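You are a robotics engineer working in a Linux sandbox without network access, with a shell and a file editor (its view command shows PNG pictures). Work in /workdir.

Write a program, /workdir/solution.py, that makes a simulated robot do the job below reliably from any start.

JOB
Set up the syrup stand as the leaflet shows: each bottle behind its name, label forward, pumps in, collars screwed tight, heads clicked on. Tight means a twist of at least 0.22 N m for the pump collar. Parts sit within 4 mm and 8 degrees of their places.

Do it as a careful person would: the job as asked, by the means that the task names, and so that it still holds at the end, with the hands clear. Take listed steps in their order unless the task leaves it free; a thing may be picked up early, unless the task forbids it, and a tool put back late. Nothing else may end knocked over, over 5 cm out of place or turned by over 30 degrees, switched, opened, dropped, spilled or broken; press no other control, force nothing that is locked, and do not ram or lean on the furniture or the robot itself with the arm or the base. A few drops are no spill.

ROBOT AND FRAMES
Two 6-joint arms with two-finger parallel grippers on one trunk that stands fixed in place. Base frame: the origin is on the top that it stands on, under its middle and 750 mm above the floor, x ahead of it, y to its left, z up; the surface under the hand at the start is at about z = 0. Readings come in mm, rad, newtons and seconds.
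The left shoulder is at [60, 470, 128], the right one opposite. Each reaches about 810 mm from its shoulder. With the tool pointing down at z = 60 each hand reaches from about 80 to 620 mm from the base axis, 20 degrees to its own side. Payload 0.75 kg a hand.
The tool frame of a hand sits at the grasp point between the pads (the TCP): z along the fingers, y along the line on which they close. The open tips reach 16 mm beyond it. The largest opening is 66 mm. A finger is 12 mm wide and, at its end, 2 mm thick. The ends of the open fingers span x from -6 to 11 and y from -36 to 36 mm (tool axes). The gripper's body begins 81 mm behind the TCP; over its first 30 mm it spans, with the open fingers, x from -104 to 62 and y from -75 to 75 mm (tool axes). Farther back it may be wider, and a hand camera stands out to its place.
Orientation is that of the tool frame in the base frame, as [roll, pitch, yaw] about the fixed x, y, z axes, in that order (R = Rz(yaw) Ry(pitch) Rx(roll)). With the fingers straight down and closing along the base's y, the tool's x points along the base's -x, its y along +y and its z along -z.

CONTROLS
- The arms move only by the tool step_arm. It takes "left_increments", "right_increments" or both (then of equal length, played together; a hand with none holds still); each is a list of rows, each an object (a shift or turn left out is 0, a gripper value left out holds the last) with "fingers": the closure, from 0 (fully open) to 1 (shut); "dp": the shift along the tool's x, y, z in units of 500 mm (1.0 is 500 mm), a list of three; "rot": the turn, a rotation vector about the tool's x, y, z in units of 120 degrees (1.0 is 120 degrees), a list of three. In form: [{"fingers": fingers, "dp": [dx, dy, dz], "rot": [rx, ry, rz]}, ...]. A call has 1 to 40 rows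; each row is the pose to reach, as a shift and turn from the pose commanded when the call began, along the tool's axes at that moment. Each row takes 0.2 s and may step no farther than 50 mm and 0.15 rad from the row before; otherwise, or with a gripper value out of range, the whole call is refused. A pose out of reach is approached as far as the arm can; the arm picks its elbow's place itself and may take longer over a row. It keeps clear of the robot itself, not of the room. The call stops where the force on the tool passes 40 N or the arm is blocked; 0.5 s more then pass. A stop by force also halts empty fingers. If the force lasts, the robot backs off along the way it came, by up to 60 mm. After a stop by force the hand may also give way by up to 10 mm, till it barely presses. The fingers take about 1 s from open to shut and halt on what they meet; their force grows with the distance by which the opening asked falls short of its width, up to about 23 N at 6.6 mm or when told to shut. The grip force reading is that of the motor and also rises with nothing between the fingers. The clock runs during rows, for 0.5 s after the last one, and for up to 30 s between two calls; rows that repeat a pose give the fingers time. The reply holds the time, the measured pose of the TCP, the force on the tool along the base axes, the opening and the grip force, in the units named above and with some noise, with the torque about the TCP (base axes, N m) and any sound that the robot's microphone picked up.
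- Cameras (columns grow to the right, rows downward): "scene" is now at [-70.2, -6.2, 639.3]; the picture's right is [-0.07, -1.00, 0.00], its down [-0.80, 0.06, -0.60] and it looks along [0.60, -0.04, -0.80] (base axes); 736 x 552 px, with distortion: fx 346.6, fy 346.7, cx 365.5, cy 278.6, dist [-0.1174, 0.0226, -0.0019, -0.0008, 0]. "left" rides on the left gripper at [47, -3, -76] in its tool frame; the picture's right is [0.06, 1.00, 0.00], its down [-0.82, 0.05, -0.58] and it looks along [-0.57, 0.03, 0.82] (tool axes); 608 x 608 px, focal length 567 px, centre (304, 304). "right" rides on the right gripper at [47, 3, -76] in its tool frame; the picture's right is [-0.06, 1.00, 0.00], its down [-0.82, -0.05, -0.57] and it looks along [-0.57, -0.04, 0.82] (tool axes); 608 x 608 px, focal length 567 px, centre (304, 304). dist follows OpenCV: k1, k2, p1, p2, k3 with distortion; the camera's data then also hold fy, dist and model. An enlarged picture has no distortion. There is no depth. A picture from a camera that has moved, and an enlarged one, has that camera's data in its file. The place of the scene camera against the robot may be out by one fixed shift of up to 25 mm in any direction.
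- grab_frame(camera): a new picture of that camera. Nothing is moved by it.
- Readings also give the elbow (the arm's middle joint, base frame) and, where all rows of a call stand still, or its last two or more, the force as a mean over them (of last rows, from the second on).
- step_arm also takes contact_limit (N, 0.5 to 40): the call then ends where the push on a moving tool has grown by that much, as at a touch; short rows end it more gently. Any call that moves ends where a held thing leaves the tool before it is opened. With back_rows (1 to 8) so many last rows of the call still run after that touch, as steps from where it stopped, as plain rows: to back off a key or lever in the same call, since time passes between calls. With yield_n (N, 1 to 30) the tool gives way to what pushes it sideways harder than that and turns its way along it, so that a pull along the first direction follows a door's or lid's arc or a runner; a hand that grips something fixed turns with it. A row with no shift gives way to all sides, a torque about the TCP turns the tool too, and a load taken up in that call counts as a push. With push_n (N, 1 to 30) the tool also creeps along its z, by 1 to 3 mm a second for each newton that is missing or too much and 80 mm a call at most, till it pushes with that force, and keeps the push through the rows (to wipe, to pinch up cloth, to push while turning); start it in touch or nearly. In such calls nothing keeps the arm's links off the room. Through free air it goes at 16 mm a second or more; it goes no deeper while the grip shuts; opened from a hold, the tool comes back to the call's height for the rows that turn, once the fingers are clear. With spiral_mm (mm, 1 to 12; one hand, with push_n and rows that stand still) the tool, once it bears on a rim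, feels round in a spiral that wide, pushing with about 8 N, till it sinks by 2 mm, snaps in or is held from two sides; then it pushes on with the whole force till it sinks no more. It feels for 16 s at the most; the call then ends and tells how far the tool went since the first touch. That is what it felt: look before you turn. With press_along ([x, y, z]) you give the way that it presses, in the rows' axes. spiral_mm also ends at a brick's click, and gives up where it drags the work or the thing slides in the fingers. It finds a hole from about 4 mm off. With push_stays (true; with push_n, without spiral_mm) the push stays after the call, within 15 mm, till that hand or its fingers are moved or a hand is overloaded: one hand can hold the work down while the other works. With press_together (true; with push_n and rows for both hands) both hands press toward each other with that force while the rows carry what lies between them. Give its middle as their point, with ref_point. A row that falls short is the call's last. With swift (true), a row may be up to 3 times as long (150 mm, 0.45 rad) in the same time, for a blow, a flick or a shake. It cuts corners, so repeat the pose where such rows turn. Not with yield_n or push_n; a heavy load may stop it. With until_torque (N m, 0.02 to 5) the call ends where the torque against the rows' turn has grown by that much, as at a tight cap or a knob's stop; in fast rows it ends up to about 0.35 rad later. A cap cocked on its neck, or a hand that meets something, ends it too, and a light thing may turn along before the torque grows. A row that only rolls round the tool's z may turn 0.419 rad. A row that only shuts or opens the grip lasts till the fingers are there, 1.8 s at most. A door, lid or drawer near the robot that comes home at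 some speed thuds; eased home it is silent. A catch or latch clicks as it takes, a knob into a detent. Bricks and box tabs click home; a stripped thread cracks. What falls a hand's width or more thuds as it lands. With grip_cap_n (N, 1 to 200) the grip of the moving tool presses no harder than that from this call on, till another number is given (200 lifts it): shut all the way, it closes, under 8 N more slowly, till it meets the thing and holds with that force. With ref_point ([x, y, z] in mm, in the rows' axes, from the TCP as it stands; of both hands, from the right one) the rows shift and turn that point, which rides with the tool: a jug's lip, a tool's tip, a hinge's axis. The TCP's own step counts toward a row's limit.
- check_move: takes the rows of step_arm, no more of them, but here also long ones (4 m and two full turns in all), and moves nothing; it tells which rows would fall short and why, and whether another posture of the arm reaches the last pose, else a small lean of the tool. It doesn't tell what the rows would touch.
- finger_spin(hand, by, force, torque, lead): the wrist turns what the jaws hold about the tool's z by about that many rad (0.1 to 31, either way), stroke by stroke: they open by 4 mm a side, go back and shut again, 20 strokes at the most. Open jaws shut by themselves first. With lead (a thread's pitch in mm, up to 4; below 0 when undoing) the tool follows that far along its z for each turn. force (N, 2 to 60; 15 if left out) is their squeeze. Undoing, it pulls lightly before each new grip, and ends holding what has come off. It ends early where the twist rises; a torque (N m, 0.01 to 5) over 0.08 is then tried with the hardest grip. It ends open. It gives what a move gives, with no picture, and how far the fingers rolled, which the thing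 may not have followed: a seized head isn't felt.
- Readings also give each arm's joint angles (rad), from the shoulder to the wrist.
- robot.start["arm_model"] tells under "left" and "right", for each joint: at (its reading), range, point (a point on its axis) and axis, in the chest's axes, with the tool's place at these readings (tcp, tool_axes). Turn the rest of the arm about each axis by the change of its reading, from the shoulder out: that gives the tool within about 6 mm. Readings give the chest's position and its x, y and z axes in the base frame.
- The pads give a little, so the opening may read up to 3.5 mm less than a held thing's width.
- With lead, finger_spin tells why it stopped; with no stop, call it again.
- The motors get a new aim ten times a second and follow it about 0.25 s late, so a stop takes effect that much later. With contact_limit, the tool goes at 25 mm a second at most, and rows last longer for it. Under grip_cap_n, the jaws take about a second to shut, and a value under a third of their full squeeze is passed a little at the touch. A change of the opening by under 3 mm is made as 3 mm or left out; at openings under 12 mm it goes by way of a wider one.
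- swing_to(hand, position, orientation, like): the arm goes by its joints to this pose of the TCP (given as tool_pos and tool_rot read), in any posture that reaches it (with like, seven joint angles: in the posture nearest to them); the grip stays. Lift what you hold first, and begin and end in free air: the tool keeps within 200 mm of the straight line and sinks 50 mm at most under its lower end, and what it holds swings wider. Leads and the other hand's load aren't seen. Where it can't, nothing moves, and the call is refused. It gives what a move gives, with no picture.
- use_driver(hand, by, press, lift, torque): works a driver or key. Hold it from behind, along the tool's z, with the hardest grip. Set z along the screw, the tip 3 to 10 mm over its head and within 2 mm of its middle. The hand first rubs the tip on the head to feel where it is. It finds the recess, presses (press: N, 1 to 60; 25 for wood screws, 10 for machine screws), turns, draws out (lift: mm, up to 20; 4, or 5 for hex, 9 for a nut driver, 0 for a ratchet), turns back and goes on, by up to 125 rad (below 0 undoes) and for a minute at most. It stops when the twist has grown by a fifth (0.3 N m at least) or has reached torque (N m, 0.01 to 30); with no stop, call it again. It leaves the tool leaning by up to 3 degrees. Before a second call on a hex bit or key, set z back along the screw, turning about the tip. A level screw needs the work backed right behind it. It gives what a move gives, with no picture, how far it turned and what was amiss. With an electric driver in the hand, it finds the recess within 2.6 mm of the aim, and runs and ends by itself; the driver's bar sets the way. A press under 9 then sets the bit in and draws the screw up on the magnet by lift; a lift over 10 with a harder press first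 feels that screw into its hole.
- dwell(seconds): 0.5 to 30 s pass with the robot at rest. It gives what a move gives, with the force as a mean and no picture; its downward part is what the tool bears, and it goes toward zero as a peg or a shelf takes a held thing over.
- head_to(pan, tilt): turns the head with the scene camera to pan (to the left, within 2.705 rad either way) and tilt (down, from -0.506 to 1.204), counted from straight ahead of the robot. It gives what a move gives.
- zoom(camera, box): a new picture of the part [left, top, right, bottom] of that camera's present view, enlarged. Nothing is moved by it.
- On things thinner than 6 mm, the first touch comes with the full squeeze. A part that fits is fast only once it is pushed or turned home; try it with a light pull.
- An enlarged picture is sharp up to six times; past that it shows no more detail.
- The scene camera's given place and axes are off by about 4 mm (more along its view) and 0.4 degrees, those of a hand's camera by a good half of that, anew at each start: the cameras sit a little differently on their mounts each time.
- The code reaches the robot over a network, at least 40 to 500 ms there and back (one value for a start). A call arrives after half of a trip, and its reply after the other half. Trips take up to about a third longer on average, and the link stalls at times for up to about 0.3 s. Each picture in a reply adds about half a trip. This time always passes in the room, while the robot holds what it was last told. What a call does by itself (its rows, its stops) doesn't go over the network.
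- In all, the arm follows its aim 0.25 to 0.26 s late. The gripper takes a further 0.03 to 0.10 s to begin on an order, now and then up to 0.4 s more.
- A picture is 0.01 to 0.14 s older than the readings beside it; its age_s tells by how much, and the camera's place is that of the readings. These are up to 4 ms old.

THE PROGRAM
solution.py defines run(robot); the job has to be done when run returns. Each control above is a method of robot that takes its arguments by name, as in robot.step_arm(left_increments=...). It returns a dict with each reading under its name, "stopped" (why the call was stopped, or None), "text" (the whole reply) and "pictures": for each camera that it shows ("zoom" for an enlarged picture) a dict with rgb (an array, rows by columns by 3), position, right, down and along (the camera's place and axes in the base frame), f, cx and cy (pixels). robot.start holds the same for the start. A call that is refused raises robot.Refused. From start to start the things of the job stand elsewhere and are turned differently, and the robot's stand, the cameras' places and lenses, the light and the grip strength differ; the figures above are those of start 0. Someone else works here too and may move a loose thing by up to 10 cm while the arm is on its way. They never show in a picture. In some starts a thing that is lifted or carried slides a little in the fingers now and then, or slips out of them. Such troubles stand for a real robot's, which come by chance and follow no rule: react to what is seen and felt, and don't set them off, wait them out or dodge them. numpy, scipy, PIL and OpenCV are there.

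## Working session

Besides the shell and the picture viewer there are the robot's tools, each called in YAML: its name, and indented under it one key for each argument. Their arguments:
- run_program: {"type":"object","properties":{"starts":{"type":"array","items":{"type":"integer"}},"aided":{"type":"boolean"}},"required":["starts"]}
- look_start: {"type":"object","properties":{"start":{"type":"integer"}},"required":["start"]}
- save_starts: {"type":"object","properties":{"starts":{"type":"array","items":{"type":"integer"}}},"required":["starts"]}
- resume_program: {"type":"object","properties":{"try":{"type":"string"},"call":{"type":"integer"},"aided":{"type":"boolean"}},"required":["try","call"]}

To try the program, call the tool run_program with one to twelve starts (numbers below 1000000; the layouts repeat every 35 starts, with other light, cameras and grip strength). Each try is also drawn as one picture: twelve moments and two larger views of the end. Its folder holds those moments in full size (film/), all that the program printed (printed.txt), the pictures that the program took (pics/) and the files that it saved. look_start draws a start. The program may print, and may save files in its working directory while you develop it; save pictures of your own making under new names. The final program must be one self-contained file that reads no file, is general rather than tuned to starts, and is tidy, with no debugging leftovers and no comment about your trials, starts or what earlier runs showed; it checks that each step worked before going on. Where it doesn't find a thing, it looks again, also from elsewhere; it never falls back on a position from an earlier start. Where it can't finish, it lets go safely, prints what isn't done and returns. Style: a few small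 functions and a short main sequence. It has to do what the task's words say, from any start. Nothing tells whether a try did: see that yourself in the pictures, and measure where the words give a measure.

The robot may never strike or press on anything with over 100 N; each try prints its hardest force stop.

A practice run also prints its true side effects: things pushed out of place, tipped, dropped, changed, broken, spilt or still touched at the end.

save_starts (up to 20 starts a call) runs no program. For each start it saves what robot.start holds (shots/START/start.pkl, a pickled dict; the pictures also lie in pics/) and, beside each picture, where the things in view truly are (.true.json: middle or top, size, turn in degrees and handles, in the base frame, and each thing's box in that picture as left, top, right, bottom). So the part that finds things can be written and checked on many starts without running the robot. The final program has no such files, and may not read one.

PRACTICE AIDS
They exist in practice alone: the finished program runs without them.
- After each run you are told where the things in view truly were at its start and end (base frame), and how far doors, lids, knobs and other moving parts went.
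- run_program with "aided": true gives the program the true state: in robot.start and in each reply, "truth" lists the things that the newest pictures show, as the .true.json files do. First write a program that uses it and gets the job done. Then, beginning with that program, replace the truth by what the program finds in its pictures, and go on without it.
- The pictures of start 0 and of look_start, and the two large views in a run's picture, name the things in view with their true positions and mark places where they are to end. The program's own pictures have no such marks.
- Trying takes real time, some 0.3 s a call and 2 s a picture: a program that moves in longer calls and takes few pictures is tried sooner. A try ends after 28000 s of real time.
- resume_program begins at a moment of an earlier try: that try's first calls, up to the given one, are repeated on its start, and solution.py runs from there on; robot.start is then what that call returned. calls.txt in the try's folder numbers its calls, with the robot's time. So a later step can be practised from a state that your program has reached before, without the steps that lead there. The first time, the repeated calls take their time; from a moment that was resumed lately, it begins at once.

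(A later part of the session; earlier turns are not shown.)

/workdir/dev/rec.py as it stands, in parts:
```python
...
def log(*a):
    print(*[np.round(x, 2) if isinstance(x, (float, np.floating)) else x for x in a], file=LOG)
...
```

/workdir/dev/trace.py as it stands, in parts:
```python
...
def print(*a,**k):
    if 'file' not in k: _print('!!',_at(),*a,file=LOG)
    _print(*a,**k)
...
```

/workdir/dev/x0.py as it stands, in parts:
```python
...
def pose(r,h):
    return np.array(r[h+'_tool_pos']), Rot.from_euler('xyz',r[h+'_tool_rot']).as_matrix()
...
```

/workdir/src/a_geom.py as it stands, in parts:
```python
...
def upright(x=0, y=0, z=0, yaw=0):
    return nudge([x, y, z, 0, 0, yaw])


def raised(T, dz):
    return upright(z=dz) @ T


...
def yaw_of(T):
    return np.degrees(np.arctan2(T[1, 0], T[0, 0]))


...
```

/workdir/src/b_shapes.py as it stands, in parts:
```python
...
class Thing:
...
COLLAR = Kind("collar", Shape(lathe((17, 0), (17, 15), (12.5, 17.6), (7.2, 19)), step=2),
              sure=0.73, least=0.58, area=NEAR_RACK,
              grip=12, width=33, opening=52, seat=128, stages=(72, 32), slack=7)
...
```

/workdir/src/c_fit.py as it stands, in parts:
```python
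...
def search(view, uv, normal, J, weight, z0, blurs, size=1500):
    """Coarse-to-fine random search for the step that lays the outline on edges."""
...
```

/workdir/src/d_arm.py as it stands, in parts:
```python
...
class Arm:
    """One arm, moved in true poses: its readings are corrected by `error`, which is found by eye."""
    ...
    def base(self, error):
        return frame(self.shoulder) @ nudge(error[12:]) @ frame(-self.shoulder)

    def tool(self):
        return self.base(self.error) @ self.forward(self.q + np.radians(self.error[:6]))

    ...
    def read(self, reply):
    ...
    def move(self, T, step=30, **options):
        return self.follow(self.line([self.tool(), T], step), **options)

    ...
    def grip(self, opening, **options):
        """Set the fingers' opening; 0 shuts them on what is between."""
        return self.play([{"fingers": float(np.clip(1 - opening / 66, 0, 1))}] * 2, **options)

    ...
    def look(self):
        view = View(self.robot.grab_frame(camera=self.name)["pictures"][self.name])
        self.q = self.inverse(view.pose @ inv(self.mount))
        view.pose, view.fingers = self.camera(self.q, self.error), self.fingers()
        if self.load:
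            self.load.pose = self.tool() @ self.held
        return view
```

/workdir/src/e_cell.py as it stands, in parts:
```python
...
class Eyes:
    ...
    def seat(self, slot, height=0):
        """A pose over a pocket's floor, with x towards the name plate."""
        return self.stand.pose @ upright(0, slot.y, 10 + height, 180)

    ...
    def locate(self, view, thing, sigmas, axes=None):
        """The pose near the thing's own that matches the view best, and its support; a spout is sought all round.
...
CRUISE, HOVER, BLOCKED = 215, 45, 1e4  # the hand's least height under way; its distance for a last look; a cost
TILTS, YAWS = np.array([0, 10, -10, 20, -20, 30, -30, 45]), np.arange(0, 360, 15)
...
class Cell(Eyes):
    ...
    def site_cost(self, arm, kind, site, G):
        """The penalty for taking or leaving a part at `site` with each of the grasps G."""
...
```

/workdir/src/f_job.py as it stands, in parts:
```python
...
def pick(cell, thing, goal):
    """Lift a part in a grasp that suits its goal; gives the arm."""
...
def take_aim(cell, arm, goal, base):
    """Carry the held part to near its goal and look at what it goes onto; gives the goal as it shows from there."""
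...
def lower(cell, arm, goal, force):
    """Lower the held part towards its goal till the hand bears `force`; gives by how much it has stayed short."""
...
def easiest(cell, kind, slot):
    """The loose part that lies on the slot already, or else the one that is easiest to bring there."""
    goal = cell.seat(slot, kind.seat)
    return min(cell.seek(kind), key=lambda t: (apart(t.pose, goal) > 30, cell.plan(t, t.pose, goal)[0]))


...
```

```bash
cd /workdir; cat src/a_geom.py src/b_shapes.py src/c_fit.py
```

```text
from collections import Counter
from contextlib import suppress
from dataclasses import dataclass, field
from itertools import product

import cv2
import numpy as np
from numpy.linalg import inv, norm
from scipy.optimize import linear_sum_assignment
from scipy.spatial import ConvexHull
from scipy.spatial.transform import Rotation


class Trouble(Exception):
    """A step did not work out."""


# ---------------------------------------------------------------- frames (mm, degrees)

def frame(p=(0, 0, 0), R=np.eye(3)):
    T = np.zeros(np.broadcast_shapes(np.shape(p)[:-1], R.shape[:-2]) + (4, 4))
    T[..., :3, :3], T[..., :3, 3], T[..., 3, 3] = R, p, 1
    return T


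def nudge(x):
    """Frame from a shift and a rotation vector."""
    return frame(x[:3], cv2.Rodrigues(np.radians(x[3:6]))[0])


def upright(x=0, y=0, z=0, yaw=0):
    return nudge([x, y, z, 0, 0, yaw])


def raised(T, dz):
    return upright(z=dz) @ T


def at_least(T, z):
    """The poses, raised to height z where they are lower."""
    return frame(np.maximum(T[..., :3, 3], [-np.inf, -np.inf, z]), T[..., :3, :3])


def apart(A, B):
    """Distance between two poses, seen from above."""
    return norm((A - B)[..., :2, 3], axis=-1)


def grid(*ranges):
    return np.array(list(product(*[np.arange(*r) for r in ranges])), float)


def apply(T, P):
    return (np.asarray(P) @ T[..., :3, :3].swapaxes(-1, -2)) + (T[:3, 3] if T.ndim == 2 else T[:, None, :3, 3])


def rotvec(T):
    return Rotation.from_matrix(T[..., :3, :3]).as_rotvec()


def yaw_of(T):
    return np.degrees(np.arctan2(T[1, 0], T[0, 0]))


def lean_of(T):
    return np.degrees(np.arccos(np.clip(T[2, 2], -1, 1)))


def wrap(angle):
    return (angle + 180) % 360 - 180


def spread_of(*sigmas):
    return np.diag(np.square(np.hstack(sigmas).astype(float)))


DOWN = nudge([0, 0, 0, 0, 180, 0])


def hand_pose(p, yaw, tilt=0):
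    """Tool pose whose camera looks towards `yaw`, with the fingers tilted that way by `tilt`."""
    return upright(*p, yaw) @ nudge([0, 0, 0, 0, -tilt, 0]) @ DOWN


# ---------------------------------------------------------------- shapes

def box(x0, x1, y0, y1, z0, z1):
    return [(x, y, z) for x in (x0, x1) for y in (y0, y1) for z in (z0, z1)]


def lathe(*profile, n=36):
    a = np.arange(n) * 2 * np.pi / n
    return np.vstack([np.c_[r * np.cos(a), r * np.sin(a), np.full(n, z)] for r, z in profile])


class Shape:
    """A union of convex pieces, with sample points along their edges.

    `lines` are seen but hide nothing; `blanks` are solid but show no edges."""

    def __init__(self, *pieces, lines=(), blanks=(), step=3.0):
        self.planes = [np.unique(ConvexHull(pts).equations.round(4), axis=0) for pts in (*pieces, *blanks)]
        rows = []
        for pts in map(np.array, (*pieces, *lines)):
            hull = ConvexHull(pts)
            for i, others in enumerate(hull.neighbors):
                for j in others[others > i]:
                    n1, n2 = hull.equations[[i, j], :3]
                    if n1 @ n2 < 0.99999:
                        a, b = pts[np.intersect1d(hull.simplices[i], hull.simplices[j])]
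                        size = norm(b - a)
                        n = max(1, round(size / step))
                        rows += [np.r_[a + (b - a) * (k + 0.5) / n, (b - a) / size, n1, n2, size / n / step]
                                 for k in range(n)]
        self.points, self.along, self.n1, self.n2, weight = np.split(np.array(rows), [3, 6, 9, 12], axis=1)
        self.weight = weight[:, 0]
        self.crease = (self.n1 * self.n2).sum(1) < 0.94
        self.sparse = self.points[np.unique(self.points // 14, axis=0, return_index=True)[1]]

    def hides(self, P, eye):
        """Which of the points are hidden from `eye` by this shape."""
        hidden = np.zeros(len(P), bool)
        for planes in self.planes:
            start, rate = P @ planes[:, :3].T + planes[:, 3] + 0.15, (eye - P) @ planes[:, :3].T
            t = -start / np.where(np.abs(rate) < 1e-9, 1e-9, rate)
            enter, leave = np.where(rate <= -1e-9, t, 0).max(1), np.where(rate > -1e-9, t, 1).min(1)
            hidden |= np.maximum(enter, 0) < np.minimum(leave, 1)
        return hidden

    def outline(self, eye):
        """Indices of the edge points that show from `eye`."""
        front1, front2 = (((eye - self.points) * n).sum(1) > 0 for n in (self.n1, self.n2))
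        i = np.flatnonzero((front1 != front2) | (front1 & self.crease))
        return i[~self.hides(self.points[i], eye)]

    def distance(self, P, far=70):
        """Lower bound of the distance from each point to the shape."""
        d = np.full(P.shape[:-1], float(far))
        near = ((P > self.sparse.min(0) - far) & (P < self.sparse.max(0) + far)).all(-1)
        d[near] = np.min([(P[near] @ planes[:, :3].T + planes[:, 3]).max(-1) for planes in self.planes], axis=0)
        return d


def bar(x0, x1, y0, y1):
    return box(x0, x1, y0, y1, 10, 31) + box(x0 + 2, x1 - 2, y0 + 2, y1 - 2, 31, 34)


def ring(r, z):
    return lathe((r, z), (0, z - 0.05))


def pipe(a, b):
    turn = Rotation.align_vectors([np.subtract(b, a)], [[0, 0, 1]])[0].as_matrix()
    return apply(frame(a, turn), lathe((3.1, 0), (3.1, norm(np.subtract(b, a))), n=20))


def rounded(corners, r):
    ball = lathe(*[(r * np.cos(a), r * np.sin(a)) for a in np.linspace(-1.5, 1.5, 11)], n=20)
    return np.vstack([ball + corner for corner in corners])


def finger(side):
    return [(x * wide, side * y, z) for z, wide, ys in ((18, 7.5, (0, 2)), (-4, 14, (0, 9)), (-56, 29, (6, 31)))
            for x in (-1, 1) for y in ys]


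def hand_balls(opening):
    """The hand as balls (x, y, z, radius) in the tool's frame."""
    taper = (13, 4, 2, 3), (2, 6, 4.5, 4.5), (-14, 9, 8.5, 7), (-34, 12, 13.5, 9.5), (-58, 14, 19, 13)
    fingers = [(x * wide, y * (opening / 2 + out), z, r) for x in (-1, 1) for y in (-1, 1) for z, wide, out, r in taper]
    rail = [(x, y, -88, 20) for x in (-12, 12) for y in (-58, -20, 20, 58)]
    body = [(48, 0, -84, 18), (-85, 0, -110, 34), (-50, 0, -120, 25), (0, 0, -135, 40), (0, 0, -185, 40)]
    return np.array(fingers + rail + body)


# ---------------------------------------------------------------- the things of the job

TABLE = (20, 520), (-500, 370)    # where things are looked for
NEAR_RACK = (20, 520), (-500, 220)


@dataclass(eq=False)
class Kind:
    name: str
    shape: Shape
    yaws: range = range(1)  # the turns about the upright that look different
    step: float = 3         # how finely pictures are searched for it
    sure: float = 0.62      # the least match that counts as found
    least: float = 0.45     # the least match that bears this out from close by
    area: tuple = TABLE
    grip: float = 0         # the height at which it is gripped
    width: float = 0        # the opening that is read there
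    opening: float = 0      # the opening with which the fingers go round it
    seat: float = 0         # its height over the pocket's floor when it has been put on
    stages: tuple = ()      # the two heights over that at which it is lined up by eye
    slack: float = 12       # how far short of its seat it may seem to stop and yet be home


@dataclass(eq=False)
class Thing:
    kind: Kind
    pose: np.ndarray
    quality: float = 1      # how well it matched the picture it was found in
    hue: float = 0
    faces: dict = field(default_factory=dict)  # of a bottle: whether each face seen has the label
    tried: list = field(default_factory=list)  # the arms and grasps with which moving it has failed


@dataclass(eq=False)
class Slot:
    y: float
    hue: float
    parts: list = field(default_factory=list)
    done: int = 0


STAND = Kind("stand", Shape(bar(26, 42, -128, 128), bar(-42, -26, -128, 128), *[
    bar(-26, 26, a, b) for a, b in ((-128, -111), (-59, -26), (26, 59), (111, 128))], step=4), range(-21, 22, 3), 6)
RACK = Kind("rack", Shape(box(-20, 20, -85, 85, 110, 124), box(-20, 20, -85, -75, 0, 110),
                          box(-20, 20, 75, 85, 0, 110), step=5), range(-20, 21, 5), 6)
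LEAFLET = Kind("leaflet", Shape(box(-96, 96, -210, 210, 0, 0) + box(38, 38, -210, 210, 265, 265), step=12),
               range(-20, 21, 4), 10, area=((400, 700), (-330, 330)))
BOTTLE = Kind("bottle", Shape(rounded(box(-19.8, 19.8, -19.8, 19.8, 5, 100.5), 4.5),
                              blanks=[lathe((13.4, 105), (13.4, 132.6), n=12)],
                              lines=[ring(13.4, 132.8), ring(9.3, 132.8), ring(20.7, 105.5),
                                     box(-24.4, 24.4, -24.4, 24.4, 100, 100) + [(0, 0, 99.9)]]),
              range(0, 90, 10), 4, sure=0.67, grip=121, width=26, opening=48, seat=0, stages=(45, 40))
PUMP = Kind("pump", Shape(lathe((13, 0), (13, 2)), lathe((6.5, 2), (6.5, 22), (5.5, 24)),
                          lathe((4, 24), (4, 33), (3, 34)), lathe((8, 0), (8, -30), (4, -40)),
                          lathe((3, -40), (3, -115), (1.5, -118)), step=2),
            grip=14.5, width=12, opening=34, seat=132, stages=(140, 136))
COLLAR = Kind("collar", Shape(lathe((17, 0), (17, 15), (12.5, 17.6), (7.2, 19)), step=2),
              sure=0.73, least=0.58, area=NEAR_RACK,
              grip=12, width=33, opening=52, seat=128, stages=(72, 32), slack=7)
HEAD = Kind("head", Shape(lathe((11.4, 0), (11.4, 11.5)), lathe((11.4, 11.5), (13, 18.8), (12.1, 20)),
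                          pipe((10, 0, 14.7), (39.3, 0, 15.5)), pipe((38.3, 0, 15.8), (44, 0, 8.7)), step=2),
            range(0, 360, 10), sure=0.73, least=0.58, area=NEAR_RACK,
            grip=12.5, width=23, opening=56, seat=161, stages=(40, 13), slack=2.8)
ARM_BASE = Kind("arm base", Shape(apply(upright(yaw=22.5), lathe((110, 0), (110, 10), n=8)),
                                  lathe((98, 0), (98, 130), n=12), step=20))
MAST = Kind("mast", Shape(lathe((55, 0), (55, 15), n=12),
                          box(-25, 25, -25, 25, 0, 0) + box(-100, -45, -25, 25, 400, 400), step=20))
FINGERS = {side: Shape(finger(side)) for side in (-1, 1)}

TIGHT, CLICKED = 121.5, 156  # heights over the pocket's floor of a screwed-down collar and a clicked-on head


# ---------------------------------------------------------------- fitting shapes to pictures

def sample(image, uv):
    return cv2.remap(image, np.float32(uv), None, cv2.INTER_LINEAR)


class View:
    """An undistorted picture with its camera and its edge maps."""

    def __init__(self, picture):
        self.rgb, self.f = picture["rgb"], picture["f"]
        self.centre = np.array([picture["cx"], picture["cy"]]) - 0.5
        axes = np.array([picture["right"], picture["down"], picture["along"]]).T
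        self.pose = frame(picture["position"], Rotation.from_matrix(axes).as_matrix())
        level = np.log(cv2.GaussianBlur(np.float32(self.rgb), (0, 0), 0.8) + 15)
        self.gx, self.gy = cv2.Sobel(level, -1, 1, 0) / 8, cv2.Sobel(level, -1, 0, 1) / 8
        self.fingers, self.blockers, self.maps = [], [], {}

    def pixels(self, Q):
        """Pixels of points given in the camera's frame."""
        return Q[..., :2] / np.maximum(Q[..., 2:], 1) * self.f + self.centre

    def shows(self, Q):
        """Which points, given in the camera's frame, are in the picture and not hidden."""
        uv = self.pixels(Q)
        ok = (uv > 3).all(-1) & (uv < np.array(self.rgb.shape[1::-1]) - 4).all(-1) & (Q[..., 2] > 20)
        for shape, T in self.fingers + self.blockers:
            M = inv(T) @ self.pose
            ok[ok] = ~shape.hides(apply(M, Q[ok]), M[:3, 3])
        return ok

    def colours(self, T, P):
        """Colours (0..1) at the points P of a thing that stands at T."""
        return sample(self.rgb, self.pixels(apply(inv(self.pose) @ T, P))[None])[0] / np.float32(255)

    def tint(self, T, P):
        """Hue and saturation at those points."""
        return cv2.cvtColor(np.median(self.colours(T, P), 0)[None, None], cv2.COLOR_RGB2HSV)[0, 0, :2]

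    def edges(self, blur):
        """Edge strength (0..255) for eight directions, widened by `blur` pixels."""
        if blur not in self.maps:
            if blur:
                disc = cv2.getStructuringElement(cv2.MORPH_ELLIPSE, (blur | 1, blur | 1))
                maps = [cv2.GaussianBlur(cv2.dilate(m, disc), (0, 0), 0.6 * blur) for m in self.edges(0)]
            else:
                g = [np.sqrt(np.square(self.gx * np.cos(a) + self.gy * np.sin(a)).mean(2))
                     for a in np.arange(8) * np.pi / 8]
                maps = [255 - 255 / (1 + np.square(np.maximum(g[k] - g[k - 4], 0) / 0.02)) for k in range(8)]
            self.maps[blur] = np.uint8(maps)
            self.maps[blur][:, [0, -1]] = self.maps[blur][:, :, [0, -1]] = 0
        return self.maps[blur]

    def edge_at(self, blur, u, v, normal):
        maps = self.edges(blur)
        way = np.round(np.arctan2(normal[..., 1], normal[..., 0]) * 8 / np.pi).astype(int) % 8
        return maps[way, (v + 0.5).astype(int).clip(0, maps.shape[1] - 1),
                    (u + 0.5).astype(int).clip(0, maps.shape[2] - 1)] / np.float32(255)

    def outline(self, shape, M):
        """Indices of the edge points that show of a shape that stands at M in the camera's frame."""
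        i = shape.outline(inv(M)[:3, 3])
        return i[self.shows(apply(M, shape.points[i]))]

    def trace(self, shape, M, i):
        """Pixels and normals of some edge points of a shape that stands at M in the camera's frame."""
        uv = self.pixels(apply(M, shape.points[i]))
        t = self.pixels(apply(M, shape.points[i] + shape.along[i])) - uv
        return uv, t[:, ::-1] * [1, -1] / (norm(t, axis=1, keepdims=True) + 1e-9)


def linearise(shape, view, to_camera, x, root):
    """The outline's pixels, their normals, their change with the whitened unknowns, and their weights."""
    M = to_camera(x)
    i = view.outline(shape, M)
    uv, normal = view.trace(shape, M, i)
    moved = [view.pixels(apply(to_camera(x + 1e-3 * column), shape.points[i])) for column in root.T]
    return uv, normal, (np.stack(moved, -1) - uv[..., None]) * 1e3, shape.weight[i]


def search(view, uv, normal, J, weight, z0, blurs, size=1500):
    """Coarse-to-fine random search for the step that lays the outline on edges."""
    rng, n = np.random.default_rng(0), len(z0)
    tries = np.vstack([np.zeros(n), 1.2 * rng.normal(size=(3 * size, n)) - z0])
    motion = np.einsum("nia,nib->ab", J, J) / len(J)
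    for blur in blurs:
        u, v = (uv[:, k, None] + J[:, k] @ tries.T for k in (0, 1))
        score = weight @ view.edge_at(blur, u, v, normal[:, None]) / weight.sum() - 0.004 * np.square(tries + z0).sum(1)
        best = tries[np.argsort(-score)[:size // 15]]
        jitter = np.linalg.cholesky(inv(4 * np.eye(n) + motion * min(n, 6) / max(blur, 1) ** 2))
        tries = np.vstack([best, np.repeat(best, 14, 0) + rng.normal(size=(14 * len(best), n)) @ jitter.T])
    return best[0]


def snap(view, uv, normal, J, weight, z0, reach):
    """Robust least-squares step onto the nearest edges; also its information and the outline's support."""
    s = np.linspace(-reach, reach, 33)
    at = uv[:, None] + s[:, None] * normal[:, None]
    g = np.square(sample(view.gx, at) * normal[:, None, :1] + sample(view.gy, at) * normal[:, None, 1:]).mean(2)
    strength = ((g > np.roll(g, 1, 1)) & (g >= np.roll(g, -1, 1)) & (np.abs(s) < reach)) * g / (g + 0.015 ** 2)
    j = (strength * np.exp(-2 * (s / reach) ** 2)).argmax(1)
    found, A, z = weight * strength[np.arange(len(j)), j], np.einsum("ni,nia->na", normal, J), np.zeros(len(z0))
    for _ in range(6):
        miss = s[j] - A @ z
        w = found / (1 + (4 * miss / reach) ** 2) / 1.5 ** 2
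        info = A.T @ (A * w[:, None]) + np.eye(len(z))
        z = np.linalg.solve(info, A.T @ (w * s[j]) - z0)
    return z, info, found[np.abs(miss) < 0.6 * reach].sum() / weight.sum()


def fit(shape, view, to_camera, x0, spread):
    """Unknowns near x0 for which `to_camera(x)` lays the shape on the view; their spread; the support (0..1)."""
    root, z, rough = np.linalg.cholesky(spread), np.zeros(len(x0)), ((9, 9, 5, 5), (3, 3, 0, 0))
    for stage in (*rough, 4, 3, 2.5, 2):
        outline = linearise(shape, view, to_camera, x0 + root @ z, root)
        if outline[3].sum() < 10:
            return x0, spread, 0.0
        if stage in rough:
            z += search(view, *outline, z, stage)
        else:
            step, info, support = snap(view, *outline, z, stage)
            z += step
    return x0 + root @ z, root @ inv(info) @ root.T, support


def best_turn(shape, view, pose):
    """The turn about its own axis that lays the most of a shape's outline on edges; small turns are favoured."""
    def evidence(yaw):
        M = inv(view.pose) @ pose @ upright(yaw=yaw)
        i = view.outline(shape, M)
        uv, normal = view.trace(shape, M, i)
        return shape.weight[i] @ (view.edge_at(3, *uv.T, normal) - 0.5) - min(0.12 * abs(yaw), 7)
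    return max(range(-180, 180, 6), key=evidence)


def scan(shape, view, spots, yaws, step):
    """Rows (score, x, y, z, yaw) that tell how well the shape, stood on each spot, lies on the view's edges."""
    rows, to_camera, tiles = [np.zeros((0, 5))], inv(view.pose), spots // (25 * step)
    for tile in np.unique(tiles, axis=0):
        here = spots[(tiles == tile).all(1)]
        middle = here.mean(0)
        shifts = np.float32((here - middle) @ view.pose[:3, :3])
        blur, scores = int(np.clip(step * view.f / apply(to_camera, middle)[2], 3, 15)) | 1, []
        for yaw in yaws:
            M = to_camera @ upright(*middle, yaw)
            i = shape.outline(inv(M)[:3, 3])
            u, v = view.pixels(np.float32(apply(M, shape.points[i])) + shifts[:, None]).T
            scores.append(np.average(view.edge_at(blur, u, v, view.trace(shape, M, i)[1][:, None]), 0, shape.weight[i]))
        rows.append(np.c_[np.max(scores, 0), here, np.take(yaws, np.argmax(scores, 0))])
    return np.vstack(rows)
```

```bash
cd /workdir; cat tmp/x_spiral.py; cat dev/resume.py; cat build.sh; cat dev/trace.py; head -5 runs/030_start133/log.txt | cut -c1-150; ls runs | tail -20
```

```text
def _go(c):
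    slot=c.slots[2]; thing=easiest(c,COLLAR,slot); goal=c.seat(slot,COLLAR.seat); base=slot.parts[-1]; goal[:2,3]=base.pose[:2,3]
    arm=pick(c,thing,goal)
    turns = np.array([upright(yaw=yaw) for yaw in YAWS])
    goal = goal @ turns[np.argmin(c.site_cost(arm, COLLAR, goal, turns @ inv(arm.held)))]
    for d in ((0,0),(2.5,0),(0,2.5),(-2.5,0),(0,-2.5),(2.5,2.5)):
        aim=upright(*d)@take_aim(c,arm,goal,base)
        short=lower(c,arm,aim,3); log('RESULT',d,short)
        arm.move(raised(arm.tool(), max(72 - short, 10)), 15)
    place(c,arm,goal,base)
_wrap(Arm,'feel_round',lambda r,st,arm:log('   FELT',(arm.tool()-st)[:3,3].round(1),'bears %.0f'%arm.bears,_ROBOT[0].last['text'][:400].replace('\n',' | ')[:60]),lambda arm:arm.tool())
"""usage: resume.py runs/xxx call  -> builds solution.py that goes on from that call"""
import sys,base64,glob
s=''.join(open(f).read() for f in sorted(glob.glob('src/*.py'))+['dev/rec.py','dev/trace.py'])
b=base64.b64encode(open('%s/state%04d.pkl'%(sys.argv[1],int(sys.argv[2])),'rb').read()).decode()
s+='''
import base64,types
def _run(robot):
    S=pickle.loads(base64.b64decode(%r)); robot.n=%d
    c=Cell.__new__(Cell); c.robot=robot; c.arms=[]; r=robot.dwell(seconds=0.5)
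    for name,v in zip(('left','right'),S['arms']):
        a=Arm.__new__(Arm); a.robot,a.name=robot,name; a.shoulder,a.error,a.spread,a.way,a.mount,a.friction=v; a.load=a.held=a.origin=a.goal=None; a.read(r); c.arms.append(a)
    K={k.name:k for k in _KINDS}; c.things=[Thing(K[t[0]],*t[1:]) for t in S['things']]
    c.slots=[Slot(y,h,[c.things[i] for i in p],d) for y,h,p,d in S['slots']]; c.sunk=S['sunk']; c.stand=c.things[S['stand']]; c.rack=c.things[S['rack']]; c.mistaken=[]; _OFF[0]=S['off']
    v=View.__new__(View); v.f,v.centre,v.pose,sh=S['scene']; v.rgb=np.zeros(sh,np.uint8); c.scene=v
    _go(c)
def _go(c):
    work(c); c.park()
'''%(b,int(sys.argv[2]))
if len(sys.argv)>3: s+=open(sys.argv[3]).read()
open('solution.py','w').write(s)
#!/bin/bash
cd /workdir
if [ "$1" = final ]; then cat src/*.py > solution.py; else cat src/*.py dev/rec.py dev/trace.py > solution.py; fi
python3 -m py_compile solution.py && wc -l solution.py


import traceback
_ROBOT=[None]; _N=[0]; PROBE=False; DATA=True; _KINDS=[STAND,RACK,LEAFLET,BOTTLE,PUMP,COLLAR,HEAD,ARM_BASE,MAST]
def _p(T): return '(%.1f %.1f %.1f yaw %.0f lean %.1f)'%(*T[:3,3],yaw_of(T),lean_of(T))
def _t(T): return '(%.1f %.1f %.1f yaw %.0f tilt %.0f)'%(*T[:3,3],yaw_of(T@DOWN),lean_of(T@DOWN))
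def _at(): return '#%d t%.0f'%(_ROBOT[0].n,_ROBOT[0].clock)
def _wrap(owner,name,after=None,before=None):
    f=owner[name] if isinstance(owner,dict) else getattr(owner,name)
    def g(*a,**k):
        st=before(*a,**k) if before else None
        r=f(*a,**k)
        if after: after(r,st,*a,**k)
        return r
    if isinstance(owner,dict): owner[name]=g
    else: setattr(owner,name,g)
def _true(thing,pose):
    tr=_ROBOT[0].truth
    if not tr or _OFF[0] is None: return None
    if isinstance(tr,dict): tr=tr.get('things',[])
    n={'bottle':'syrup','pump':'dip pump','collar':'collar','head':'pump head','stand':'syrup stand','rack':'rack'}.get(thing.kind.name,'?')
    c=apply(pose,{'bottle':(0,0,66),'pump':(0,0,-42),'collar':(0,0,9.5),'head':(16.5,0,10)}.get(thing.kind.name,(0,0,17)))-_OFF[0]
    tr=[t for t in tr if t['name'].endswith(n) and 'centre' in t]
    if not tr: return None
    t=min(tr,key=lambda t:norm(t['centre']-c))
    return dict(t,err=(c-t['centre']),dyaw=wrap(yaw_of(pose)-t['yaw']+90),off=_OFF[0])
_OFF=[None]
def _loc(r,st,cell,view,thing,sig,*a):
    fr=sys._getframe(2); names=[]
    while fr and len(names)<4:
        if fr.f_code.co_name not in ('g','<genexpr>','refit'): names.append(fr.f_code.co_name)
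        fr=fr.f_back
    who=names[0]
    if who in ('find','find_parts'): return
    D=inv(thing.pose)@r[0]; scene=view.pose[2,3]>500; t=_true(thing,r[0])
    _N[0]+=1; tag='o%03d_%s'%(_N[0],thing.kind.name)
    if DATA: pickle.dump(dict(png=cv2.imencode('.png',view.rgb)[1] if getattr(view,'tag',None) is None else None,same=getattr(view,'tag',None),f=view.f,centre=view.centre,cam=view.pose,fingers=[T for _,T in view.fingers],blockers=[(next((k.name for k in _KINDS if k.shape is s),None),T) for s,T in view.blockers],prior=thing.pose,pose=r[0],sig=sig,who=who,scene=scene,axes=a[0] if a else None,true=t,sup=r[1]),open(tag+'.pkl','wb'))
    if getattr(view,'tag',None) is None: view.tag=tag
    log('   ',_at(),who,'S' if scene else 'H',tag,_p(r[0]),'moved',(r[0]-thing.pose)[:3,3].round(1),np.degrees(rotvec(D)).round(1),'sup %.2f'%r[1],t and 'ERR %s yaw %.0f TILT %s'%(t['err'].round(1),t['dyaw'] if len(thing.kind.yaws)>1 else 0,t.get('tilt')) or '')
_wrap(Eyes,'locate',_loc)
def _off(r,st,c):
    y=min((-30,-80,-130),key=lambda y:abs(y-c.stand.pose[1,3])); _OFF[0]=np.r_[c.stand.pose[:2,3]-(263,y),0]; log('OFF',_OFF[0])
_wrap(Eyes,'find_furniture',_off)
_wrap(Eyes,'track',lambda r,st,c,t:r and log('   SHIFTED',t.kind.name,_p(t.pose)))
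_wrap(Eyes,'find',lambda r,st,c,kind,*a:log(_at(),'FOUND',kind.name,[(_p(t.pose),round(float(t.quality),2),round(t.hue)) for t in r]))
_wrap(Eyes,'read_faces',lambda r,st,c,v,b:log('   faces',{k:round(float(x),2) for k,x in b.faces.items()}))
_wrap(Eyes,'find_furniture',lambda r,st,c:log('slots',[round(s.hue) for s in c.slots],'stand',_p(c.stand.pose),'sunk',c.sunk))
_wrap(Cell,'travel',lambda r,st,c,arm,T:log('  ',_at(),'travel',arm.name,_t(T)))
_wrap(Cell,'halfway',lambda r,st,c,t,g:log('   halfway',r[0],r[1] is not None and _p(r[1])))
_wrap(Cell,'calibrate',lambda r,st,c,arm:log('CAL',arm.name,arm.error))
_G=globals()
_wrap(_G,'fit',lambda r,st,shape,view,f,x0,*a,**k:len(x0)==18 and log('    cal sup %.2f'%r[2],r[0][:6],r[0][12:15]))
_wrap(_G,'pick',lambda arm,st,c,t,g:log('  ',_at(),'PICKED',t.kind.name,arm.name,'open',arm.opening,'grip pt',apply(arm.held,[0,0,t.kind.grip]).round(1)),lambda c,t,g:log('  ',_at(),'PICK',t.kind.name,_p(t.pose),'cost %.0f'%c.plan(t,t.pose,g)[0]))
_B=[]
_wrap(Arm,'play',lambda r,st,arm,*a,**k:_B.append((arm.tool()[:3,3],arm.bears)))
_wrap(Arm,'creep',lambda r,st,arm,T,*a:log('    ',_at(),'creep',len(_B),'SNAP' if r else '','off',(arm.tool()-T)[:3,3].round(1),'z/F',' '.join('%.1f/%.0f'%(p[2]-T[2,3],b) for p,b in _B[-9:]),'lat',' '.join('%.1f'%norm((p-T[:3,3])[:2]) for p,b in _B[-5:])),lambda *a:_B.clear())
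_wrap(Arm,'settle',lambda r,st,arm,T,*a:log('    ',_at(),'settle',_ROBOT[0].n-st,(arm.tool()-T)[:3,3].round(1)),lambda *a:_ROBOT[0].n)
_wrap(Arm,'roll',lambda r,st,arm,by,**k:log('    ',_at(),'roll %.2f/%.2f twist %.2f z %.1f'%(arm.q[5]-st,by,arm.twist,arm.tool()[2,3])),lambda arm,*a,**k:arm.q[5])
def _state(c):
    ix=c.things.index
    return dict(arms=[(a.shoulder,a.error,a.spread,a.way,a.mount,a.friction) for a in c.arms],things=[(t.kind.name,t.pose,t.quality,t.hue,t.faces) for t in c.things],
        slots=[(s.y,s.hue,[ix(t) for t in s.parts],s.done) for s in c.slots],sunk=c.sunk,stand=ix(c.stand),rack=ix(c.rack),off=_OFF[0],scene=(c.scene.f,c.scene.centre,c.scene.pose,c.scene.rgb.shape))
def _step(k):
    def before(c,slot):
        log('==',_at(),k,slot.y); pickle.dump(_state(c),open('state%04d.pkl'%_ROBOT[0].n,'wb'))
    def after(r,st,c,slot):
        if PROBE: c.locate(c.close_up(slot.parts[-1]),slot.parts[-1],(2,2,3,FIXED,FIXED,6))
    _wrap(STEPS,k,after,before)
for _k in STEPS: _step(_k)
_print=print
def print(*a,**k):
    if 'file' not in k: _print('!!',_at(),*a,file=LOG)
    _print(*a,**k)
_wrap(_G,'gauge',lambda r,st,c,arm:PROBE and arm.load.kind is PUMP and c.locate(c.close_up(arm.load),arm.load,(2,2,2,1.5,1.5,1)))
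import sys
_run=run
def run(robot):
    _ROBOT[0]=Rec(robot)
    try: _run(_ROBOT[0])
    except Exception as e:
        log(traceback.format_exc()); print('CRASH',repr(e)[:200])
    log('END',_at())
   #286 t566 PICK collar (104.5 -186.8 -0.1 yaw -0 lean 0.0) cost 24
   #288 t576 travel right (77.0 -186.8 59.5 yaw -0 tilt 30)
    #289 t576 sight H o001_collar (104.3 -187.3 -0.2 yaw -0 lean 0.0) moved [-0.2 -0.5 -0. ] [ 0. -0. -0.] sup 0.82 ERR [ 1.4 -1.9 -0.7] yaw 0 TILT 0
     #293 t584 creep 3  off [-0.6  0.3 -0.3] z/F 15.6/4 8.2/3 -0.3/5 lat 9.5 4.6 0.7
    #294 t584 sight H o002_collar (104.2 -187.6 0.1 yaw -0 lean 0.0) moved [-0.1 -0.3  0.3] [ 0. -0. -0.] sup 0.72 ERR [ 1.3 -2.2 -0.4] yaw 0 TILT 0
027_start78
027_start80
027_start81
027_start85
027_start88
027_start92
028_start76
029_start105
029_start107
029_start109
029_start113
029_start115
029_start119
029_start120
029_start123
029_start127
029_start128
029_start133
029_start136
030_start133
```

```bash
cd /workdir; cat > tmp/x_drop.py <<'E'
Arm.feel_round=lambda arm:None
def _go(c):
    slot=c.slots[2]; thing=easiest(c,COLLAR,slot); goal0=c.seat(slot,COLLAR.seat); base=slot.parts[-1]; goal0[:2,3]=base.pose[:2,3]
    for d in ((0,0),(2.5,0),(0,2.),(-2.5,0),(0,-2.5),(1.5,1.5),(2.5,-2),(-2,2),(-2,-2)):
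        arm=pick(c,thing,goal0)
        turns = np.array([upright(yaw=yaw) for yaw in YAWS])
        goal = goal0 @ turns[np.argmin(c.site_cost(arm, COLLAR, goal0, turns @ inv(arm.held)))]
        for k in range(3):
            aim=upright(*(np.array(d)*(1-0.3*k)))@take_aim(c,arm,goal,base)
            short=lower(c,arm,aim,3); log('RESULT',d,k,short)
            if short<22: break
            arm.move(raised(arm.tool(), max(72 - short, 10)), 15)
        thing.pose=arm.tool()@arm.held; arm.load=None
        r=arm.grip(39); c.robot.dwell(seconds=1)
        v=arm.look()
        res=[c.locate(v,Thing(COLLAR,P),(2,2,4,4,4,1)) for P in ()]
        here=thing.pose
        for P in (here,raised(aim,3.5)):
            thing.pose=P; res.append(c.locate(v,thing,(2,2,4,4,4,1)))
        thing.pose=max(res,key=lambda r:r[1])[0]
        log('DROPPED',d,'short %.1f'%short,'now %.1f'%(thing.pose-aim)[2,3],[round(float(r[1]),2) for r in res],'heard' in r['text'])
        arm.grip(52); arm.move(arm.tool() @ upright(z=-HOVER), 15); thing.tried=[]
        thing.pose=upright(*thing.pose[:3,3],yaw_of(thing.pose))
E
ls runs/029_start133/state*; grep -n '==' runs/029_start133/log.txt | head -12; python3 dev/resume.py runs/029_start133 285 tmp/x_drop.py 2>&1 | tail -1
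```

```text
runs/029_start133/state0040.pkl
runs/029_start133/state0081.pkl
runs/029_start133/state0124.pkl
runs/029_start133/state0166.pkl
runs/029_start133/state0205.pkl
runs/029_start133/state0245.pkl
runs/029_start133/state0285.pkl
runs/029_start133/state0360.pkl
runs/029_start133/state0434.pkl
runs/029_start133/state0511.pkl
runs/029_start133/state0573.pkl
runs/029_start133/state0604.pkl
runs/029_start133/state0633.pkl
runs/029_start133/state0677.pkl
runs/029_start133/state0720.pkl
runs/029_start133/state0762.pkl
runs/029_start133/state0793.pkl
runs/029_start133/state0826.pkl
runs/029_start133/state0872.pkl
runs/029_start133/state0892.pkl
runs/029_start133/state0915.pkl
68:== #40 t148 bottle in -85
104:== #81 t216 bottle in 0
140:== #124 t287 bottle in 85
176:== #166 t358 pump in 85
198:== #205 t428 pump in 0
220:== #245 t501 pump in -85
242:== #285 t564 collar on 85
296:== #360 t690 collar on 85
350:== #434 t817 collar on 85
404:== #511 t948 collar on 85
448:== #573 t1050 collar on 0
470:== #604 t1107 collar on -85
```

resume_program:
  try: "029_start133"
  call: 285
  aided: true

```text
start 133: the program ran to its end; ended at 1127 s after 361 calls; force stops 0; side effects: none; picture: runs/031_start133/film.png
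truly, at the start (base frame, mm): vanilla syrup middle [335.0, 253.0, 66.0], turned -71.0 degrees; dip pump middle [383.0, -205.0, 82.0], turned -90.0 degrees; cherry syrup middle [326.0, 166.0, 66.0], turned -109.0 degrees; dip pump middle [383.0, -260.0, 82.0], turned -90.0 degrees; mint syrup middle [154.0, 172.0, 66.0], turned -60.0 degrees; dip pump middle [383.0, -315.0, 82.0], turned -90.0 degrees; pump collar middle [112.0, -189.0, 10.0], turned -84.0 degrees; pump head middle [160.0, -270.0, 10.0], turned -45.0 degrees; pump collar middle [244.0, -219.0, 10.0], turned -91.0 degrees; pump head middle [228.0, -293.0, 10.0], turned -18.0 degrees; pump collar middle [367.0, -123.0, 10.0], turned -96.0 degrees; pump head middle [307.0, -213.0, 10.0], turned 3.0 degrees; crank middle [391.0, 451.0, 19.0], turned -93.0 degrees; domed thumb nut middle [333.0, 520.0, 10.0], turned -90.0 degrees; thumb nut middle [263.0, 520.0, 9.0], turned -90.0 degrees; grounds drawer middle [248.0, 409.0, 21.0], turned -86.0 degrees
truly, at the end (base frame, mm): vanilla syrup middle [262.0, 56.0, 76.0], turned -90.0 degrees; dip pump middle [262.0, -114.0, 100.0], turned -90.0 degrees; cherry syrup middle [263.0, -29.0, 76.0], turned -90.0 degrees; dip pump middle [263.0, -28.0, 100.0], turned 43.0 degrees; mint syrup middle [263.0, -115.0, 76.0], turned -90.0 degrees; dip pump middle [263.0, 56.0, 100.0], turned -19.0 degrees; pump collar middle [262.0, 56.0, 146.0], turned -18.0 degrees; pump head middle [160.0, -270.0, 10.0], turned -45.0 degrees; pump collar middle [244.0, -219.0, 10.0], turned -91.0 degrees; pump head middle [228.0, -293.0, 10.0], turned -18.0 degrees; pump collar middle [367.0, -123.0, 10.0], turned -96.0 degrees; pump head middle [307.0, -213.0, 10.0],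 turned 3.0 degrees; syrup stand middle [263.0, -30.0, 17.0], turned -90.0 degrees; syrup leaflet middle [519.0, -24.0, 133.0], turned -91.0 degrees; grounds drawer middle [248.0, 409.0, 21.0], turned -86.0 degrees; crank middle [391.0, 451.0, 19.0], turned -93.0 degrees
```

```bash
cd /workdir; grep -E 'RESULT|DROPPED|creep.*lat .* .* .* .* ' runs/031_start133/log.txt | cut -c1-170; tail -3 runs/031_start133/log.txt | cut -c1-200
```

```text
     #313 t615 creep 8  off [ 0.2  0.5 20.1] z/F 35.7/2 32.9/3 25.8/3 25.8/3 22.3/0 20.1/5 19.9/10 20.1/1 lat 0.9 0.5 0.4 1.4 0.6
RESULT (0, 0) 0 16.39
DROPPED (0, 0) short 16.4 now -0.1 [0.95, 0.95] False
     #354 t682 creep 13  off [-0.3 -1.1  4. ] z/F 20.8/-0 19.5/2 15.9/3 13.1/3 9.1/1 5.1/2 4.3/6 3.9/13 4.0/-0 lat 0.4 0.7 0.8 1.1 1.1
RESULT (2.5, 0) 0 0.15
DROPPED (2.5, 0) short 0.2 now -0.2 [0.78, 0.82] False
RESULT (0, 2.0) 0 26.04
     #409 t767 creep 11  off [ 0.1 -0.8  8.5] z/F 27.8/4 25.1/2 22.5/3 18.9/3 13.9/3 12.9/4 8.8/5 8.7/10 8.5/1 lat 0.6 0.5 0.5 0.9 0.8
RESULT (0, 2.0) 1 4.55
DROPPED (0, 2.0) short 4.6 now 0.2 [0.9, 0.92] False
RESULT (-2.5, 0) 0 25.03
     #461 t840 creep 8  off [ 0.2 -0.7 20.1] z/F 34.6/3 33.2/3 29.7/2 25.7/4 22.8/2 20.3/4 20.1/10 20.1/8 lat 0.2 0.7 0.3 0.3 0.7
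RESULT (-2.5, 0) 1 16.49
DROPPED (-2.5, 0) short 16.5 now 0.5 [0.92, 0.92] False
     #496 t895 creep 8  off [ 0.  -1.5 19.9] z/F 32.8/0 32.3/1 28.4/1 24.8/3 21.5/3 19.8/7 19.9/14 19.9/-1 lat 0.8 0.3 0.9 1.9 1.5
RESULT (0, -2.5) 0 16.07
DROPPED (0, -2.5) short 16.1 now 0.7 [0.82, 0.79] False
     #532 t950 creep 7  off [ 0.1  0.4 20.1] z/F 34.0/2 31.9/2 28.3/3 23.5/2 19.8/6 19.7/9 20.1/-0 lat 0.7 0.4 0.7 0.9 0.4
RESULT (1.5, 1.5) 0 15.83
DROPPED (1.5, 1.5) short 15.8 now 0.1 [0.89, 0.89] False
     #568 t1006 creep 7  off [-0.2 -0.8 22. ] z/F 35.0/-0 31.4/1 28.4/1 22.6/3 20.8/2 20.6/10 22.0/-3 lat 1.0 1.0 1.2 0.8 0.8
RESULT (2.5, -2) 0 17.74
DROPPED (2.5, -2) short 17.7 now 1.0 [0.68, 0.82] False
     #604 t1066 creep 7  off [ 0.7 -0.7 19.9] z/F 33.1/1 29.6/1 29.7/-0 24.6/3 20.7/1 19.8/11 19.9/-0 lat 1.2 0.5 0.9 1.4 1.0
RESULT (-2, 2) 0 15.99
DROPPED (-2, 2) short 16.0 now -0.2 [0.69, 0.84] False
     #639 t1116 creep 8  off [ 0.6 -0.8 19.8] z/F 32.2/0 31.2/1 29.8/0 28.6/2 20.1/3 19.6/6 19.9/11 19.8/1 lat 0.8 1.0 0.9 0.9 1.0
RESULT (-2, -2) 0 15.73
DROPPED (-2, -2) short 15.7 now -0.1 [0.82, 0.82] False
    #644 t1122 _go H o160_collar (253.7 58.1 138.2 yaw 76 lean 1.3) moved [ 1.8  1.4 -3.6] [ 0.9 -1.   0. ] sup 0.82 ERR [ 1.  -1.7  1.7] yaw 0 TILT 0
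DROPPED (-2, -2) short 15.7 now -0.1 [0.82, 0.82] False
END #646 t1126
```

```bash
cd /workdir; python3 - <<'E'
import glob,re
for d in sorted(glob.glob('runs/029*'))+sorted(glob.glob('runs/028*')):
    try: L=open(d+'/log.txt').read().split('\n')
    except: continue
    out=[];step=None;picked=False
    for l in L:
        if l.startswith('=='):
            step=' '.join(l.split()[3:5]); out.append('\n  '+step+':' if step in('head on',) else ' |'+step[:1]+step.split()[1][:1]+':'); picked=False
        elif 'PICKED' in l: picked=True
        elif 'PICK ' in l: picked=False
        elif 'creep' in l and picked:
            m=re.search(r'off \[\s*(\S+)\s+(\S+)\s+(\S+)\s*\]',l); out.append(' %.0f'%(float(m.group(3))-4))
        elif l.startswith('!!'): out.append(' !'+l.split('again:')[-1][:26])
    print(d,''.join(out).replace('\n','').replace(' |ct:','').replace(' |hc:',''))
E
```

```text
runs/029_start105  |bi: -0 |bi: 0 |bi: 2 |pi: -0 |pi: -1 |pi: -1 |co: 0 |co: 14 0 |co: 0  head on: 2  head on: 0  head on: 0 1
runs/029_start107 
runs/029_start109  |bi: -0 |bi: 2 |bi: 0 |pi: 0 |pi: -1 |pi: -0 |co: 1 |co: -0 |co: 16 -1  head on: 2  head on: 3  head on: -0 ! a head does not sit right  head on: -5 ! a head is not where it sh  head on: ! no head is to be found.  head on: ! no head is to be found.  head on: ! no head is to be found.  head on: !!! #831 t1652 Stopped: no 
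runs/029_start113  |bi: 0 |bi: 0 |bi: 0 |pi: -0 |pi: -1 |pi: -1 |co: 17 17 1 |co: 0 |co: 0  head on: 0  head on: 1  head on: -1
runs/029_start115 
runs/029_start119  |bi: 0 |bi: ! a bottle has slipped from |bi: -1 |bi: 1 |pi: 0 |pi: -1 |pi: 0 |co: 1 |co: -0 |co: 16 1  head on: 2  head on: 0  head on: 1 0
runs/029_start120 
runs/029_start123 
runs/029_start127  |bi: 1 |bi: 0 |bi: 0 |pi: 0 |pi: -1 |pi: -1 |co: ! a collar is not where it  |co: 1 |co: 0 |co: 17 19 18 ! a collar does not go home 1 |co: 17 4  head on: 0  head on: 0  head on: 1
runs/029_start128 
runs/029_start133  |bi: -1 |bi: -0 |bi: 0 |pi: -1 |pi: -1 |pi: -2 |co: 16 16 15 ! a collar does not go home 1 |co: 16 16 16 ! a collar does not go home 3 |co: 16 16 16 ! a collar does not go home 3 |co: 16 16 4 |co: 0 |co: 1  head on: 2  head on: 1  head on: 3 -1
runs/029_start136  |bi: -1 |bi: -0 |bi: 1 |pi: -0 |pi: -1 |pi: -1 |co: 16 0 |co: -1 |co: -0  head on: 1  head on: ! a head is not where it sh  head on: 1  head on: 0 ! a head does not sit right  head on: 0
runs/028_start76 
```

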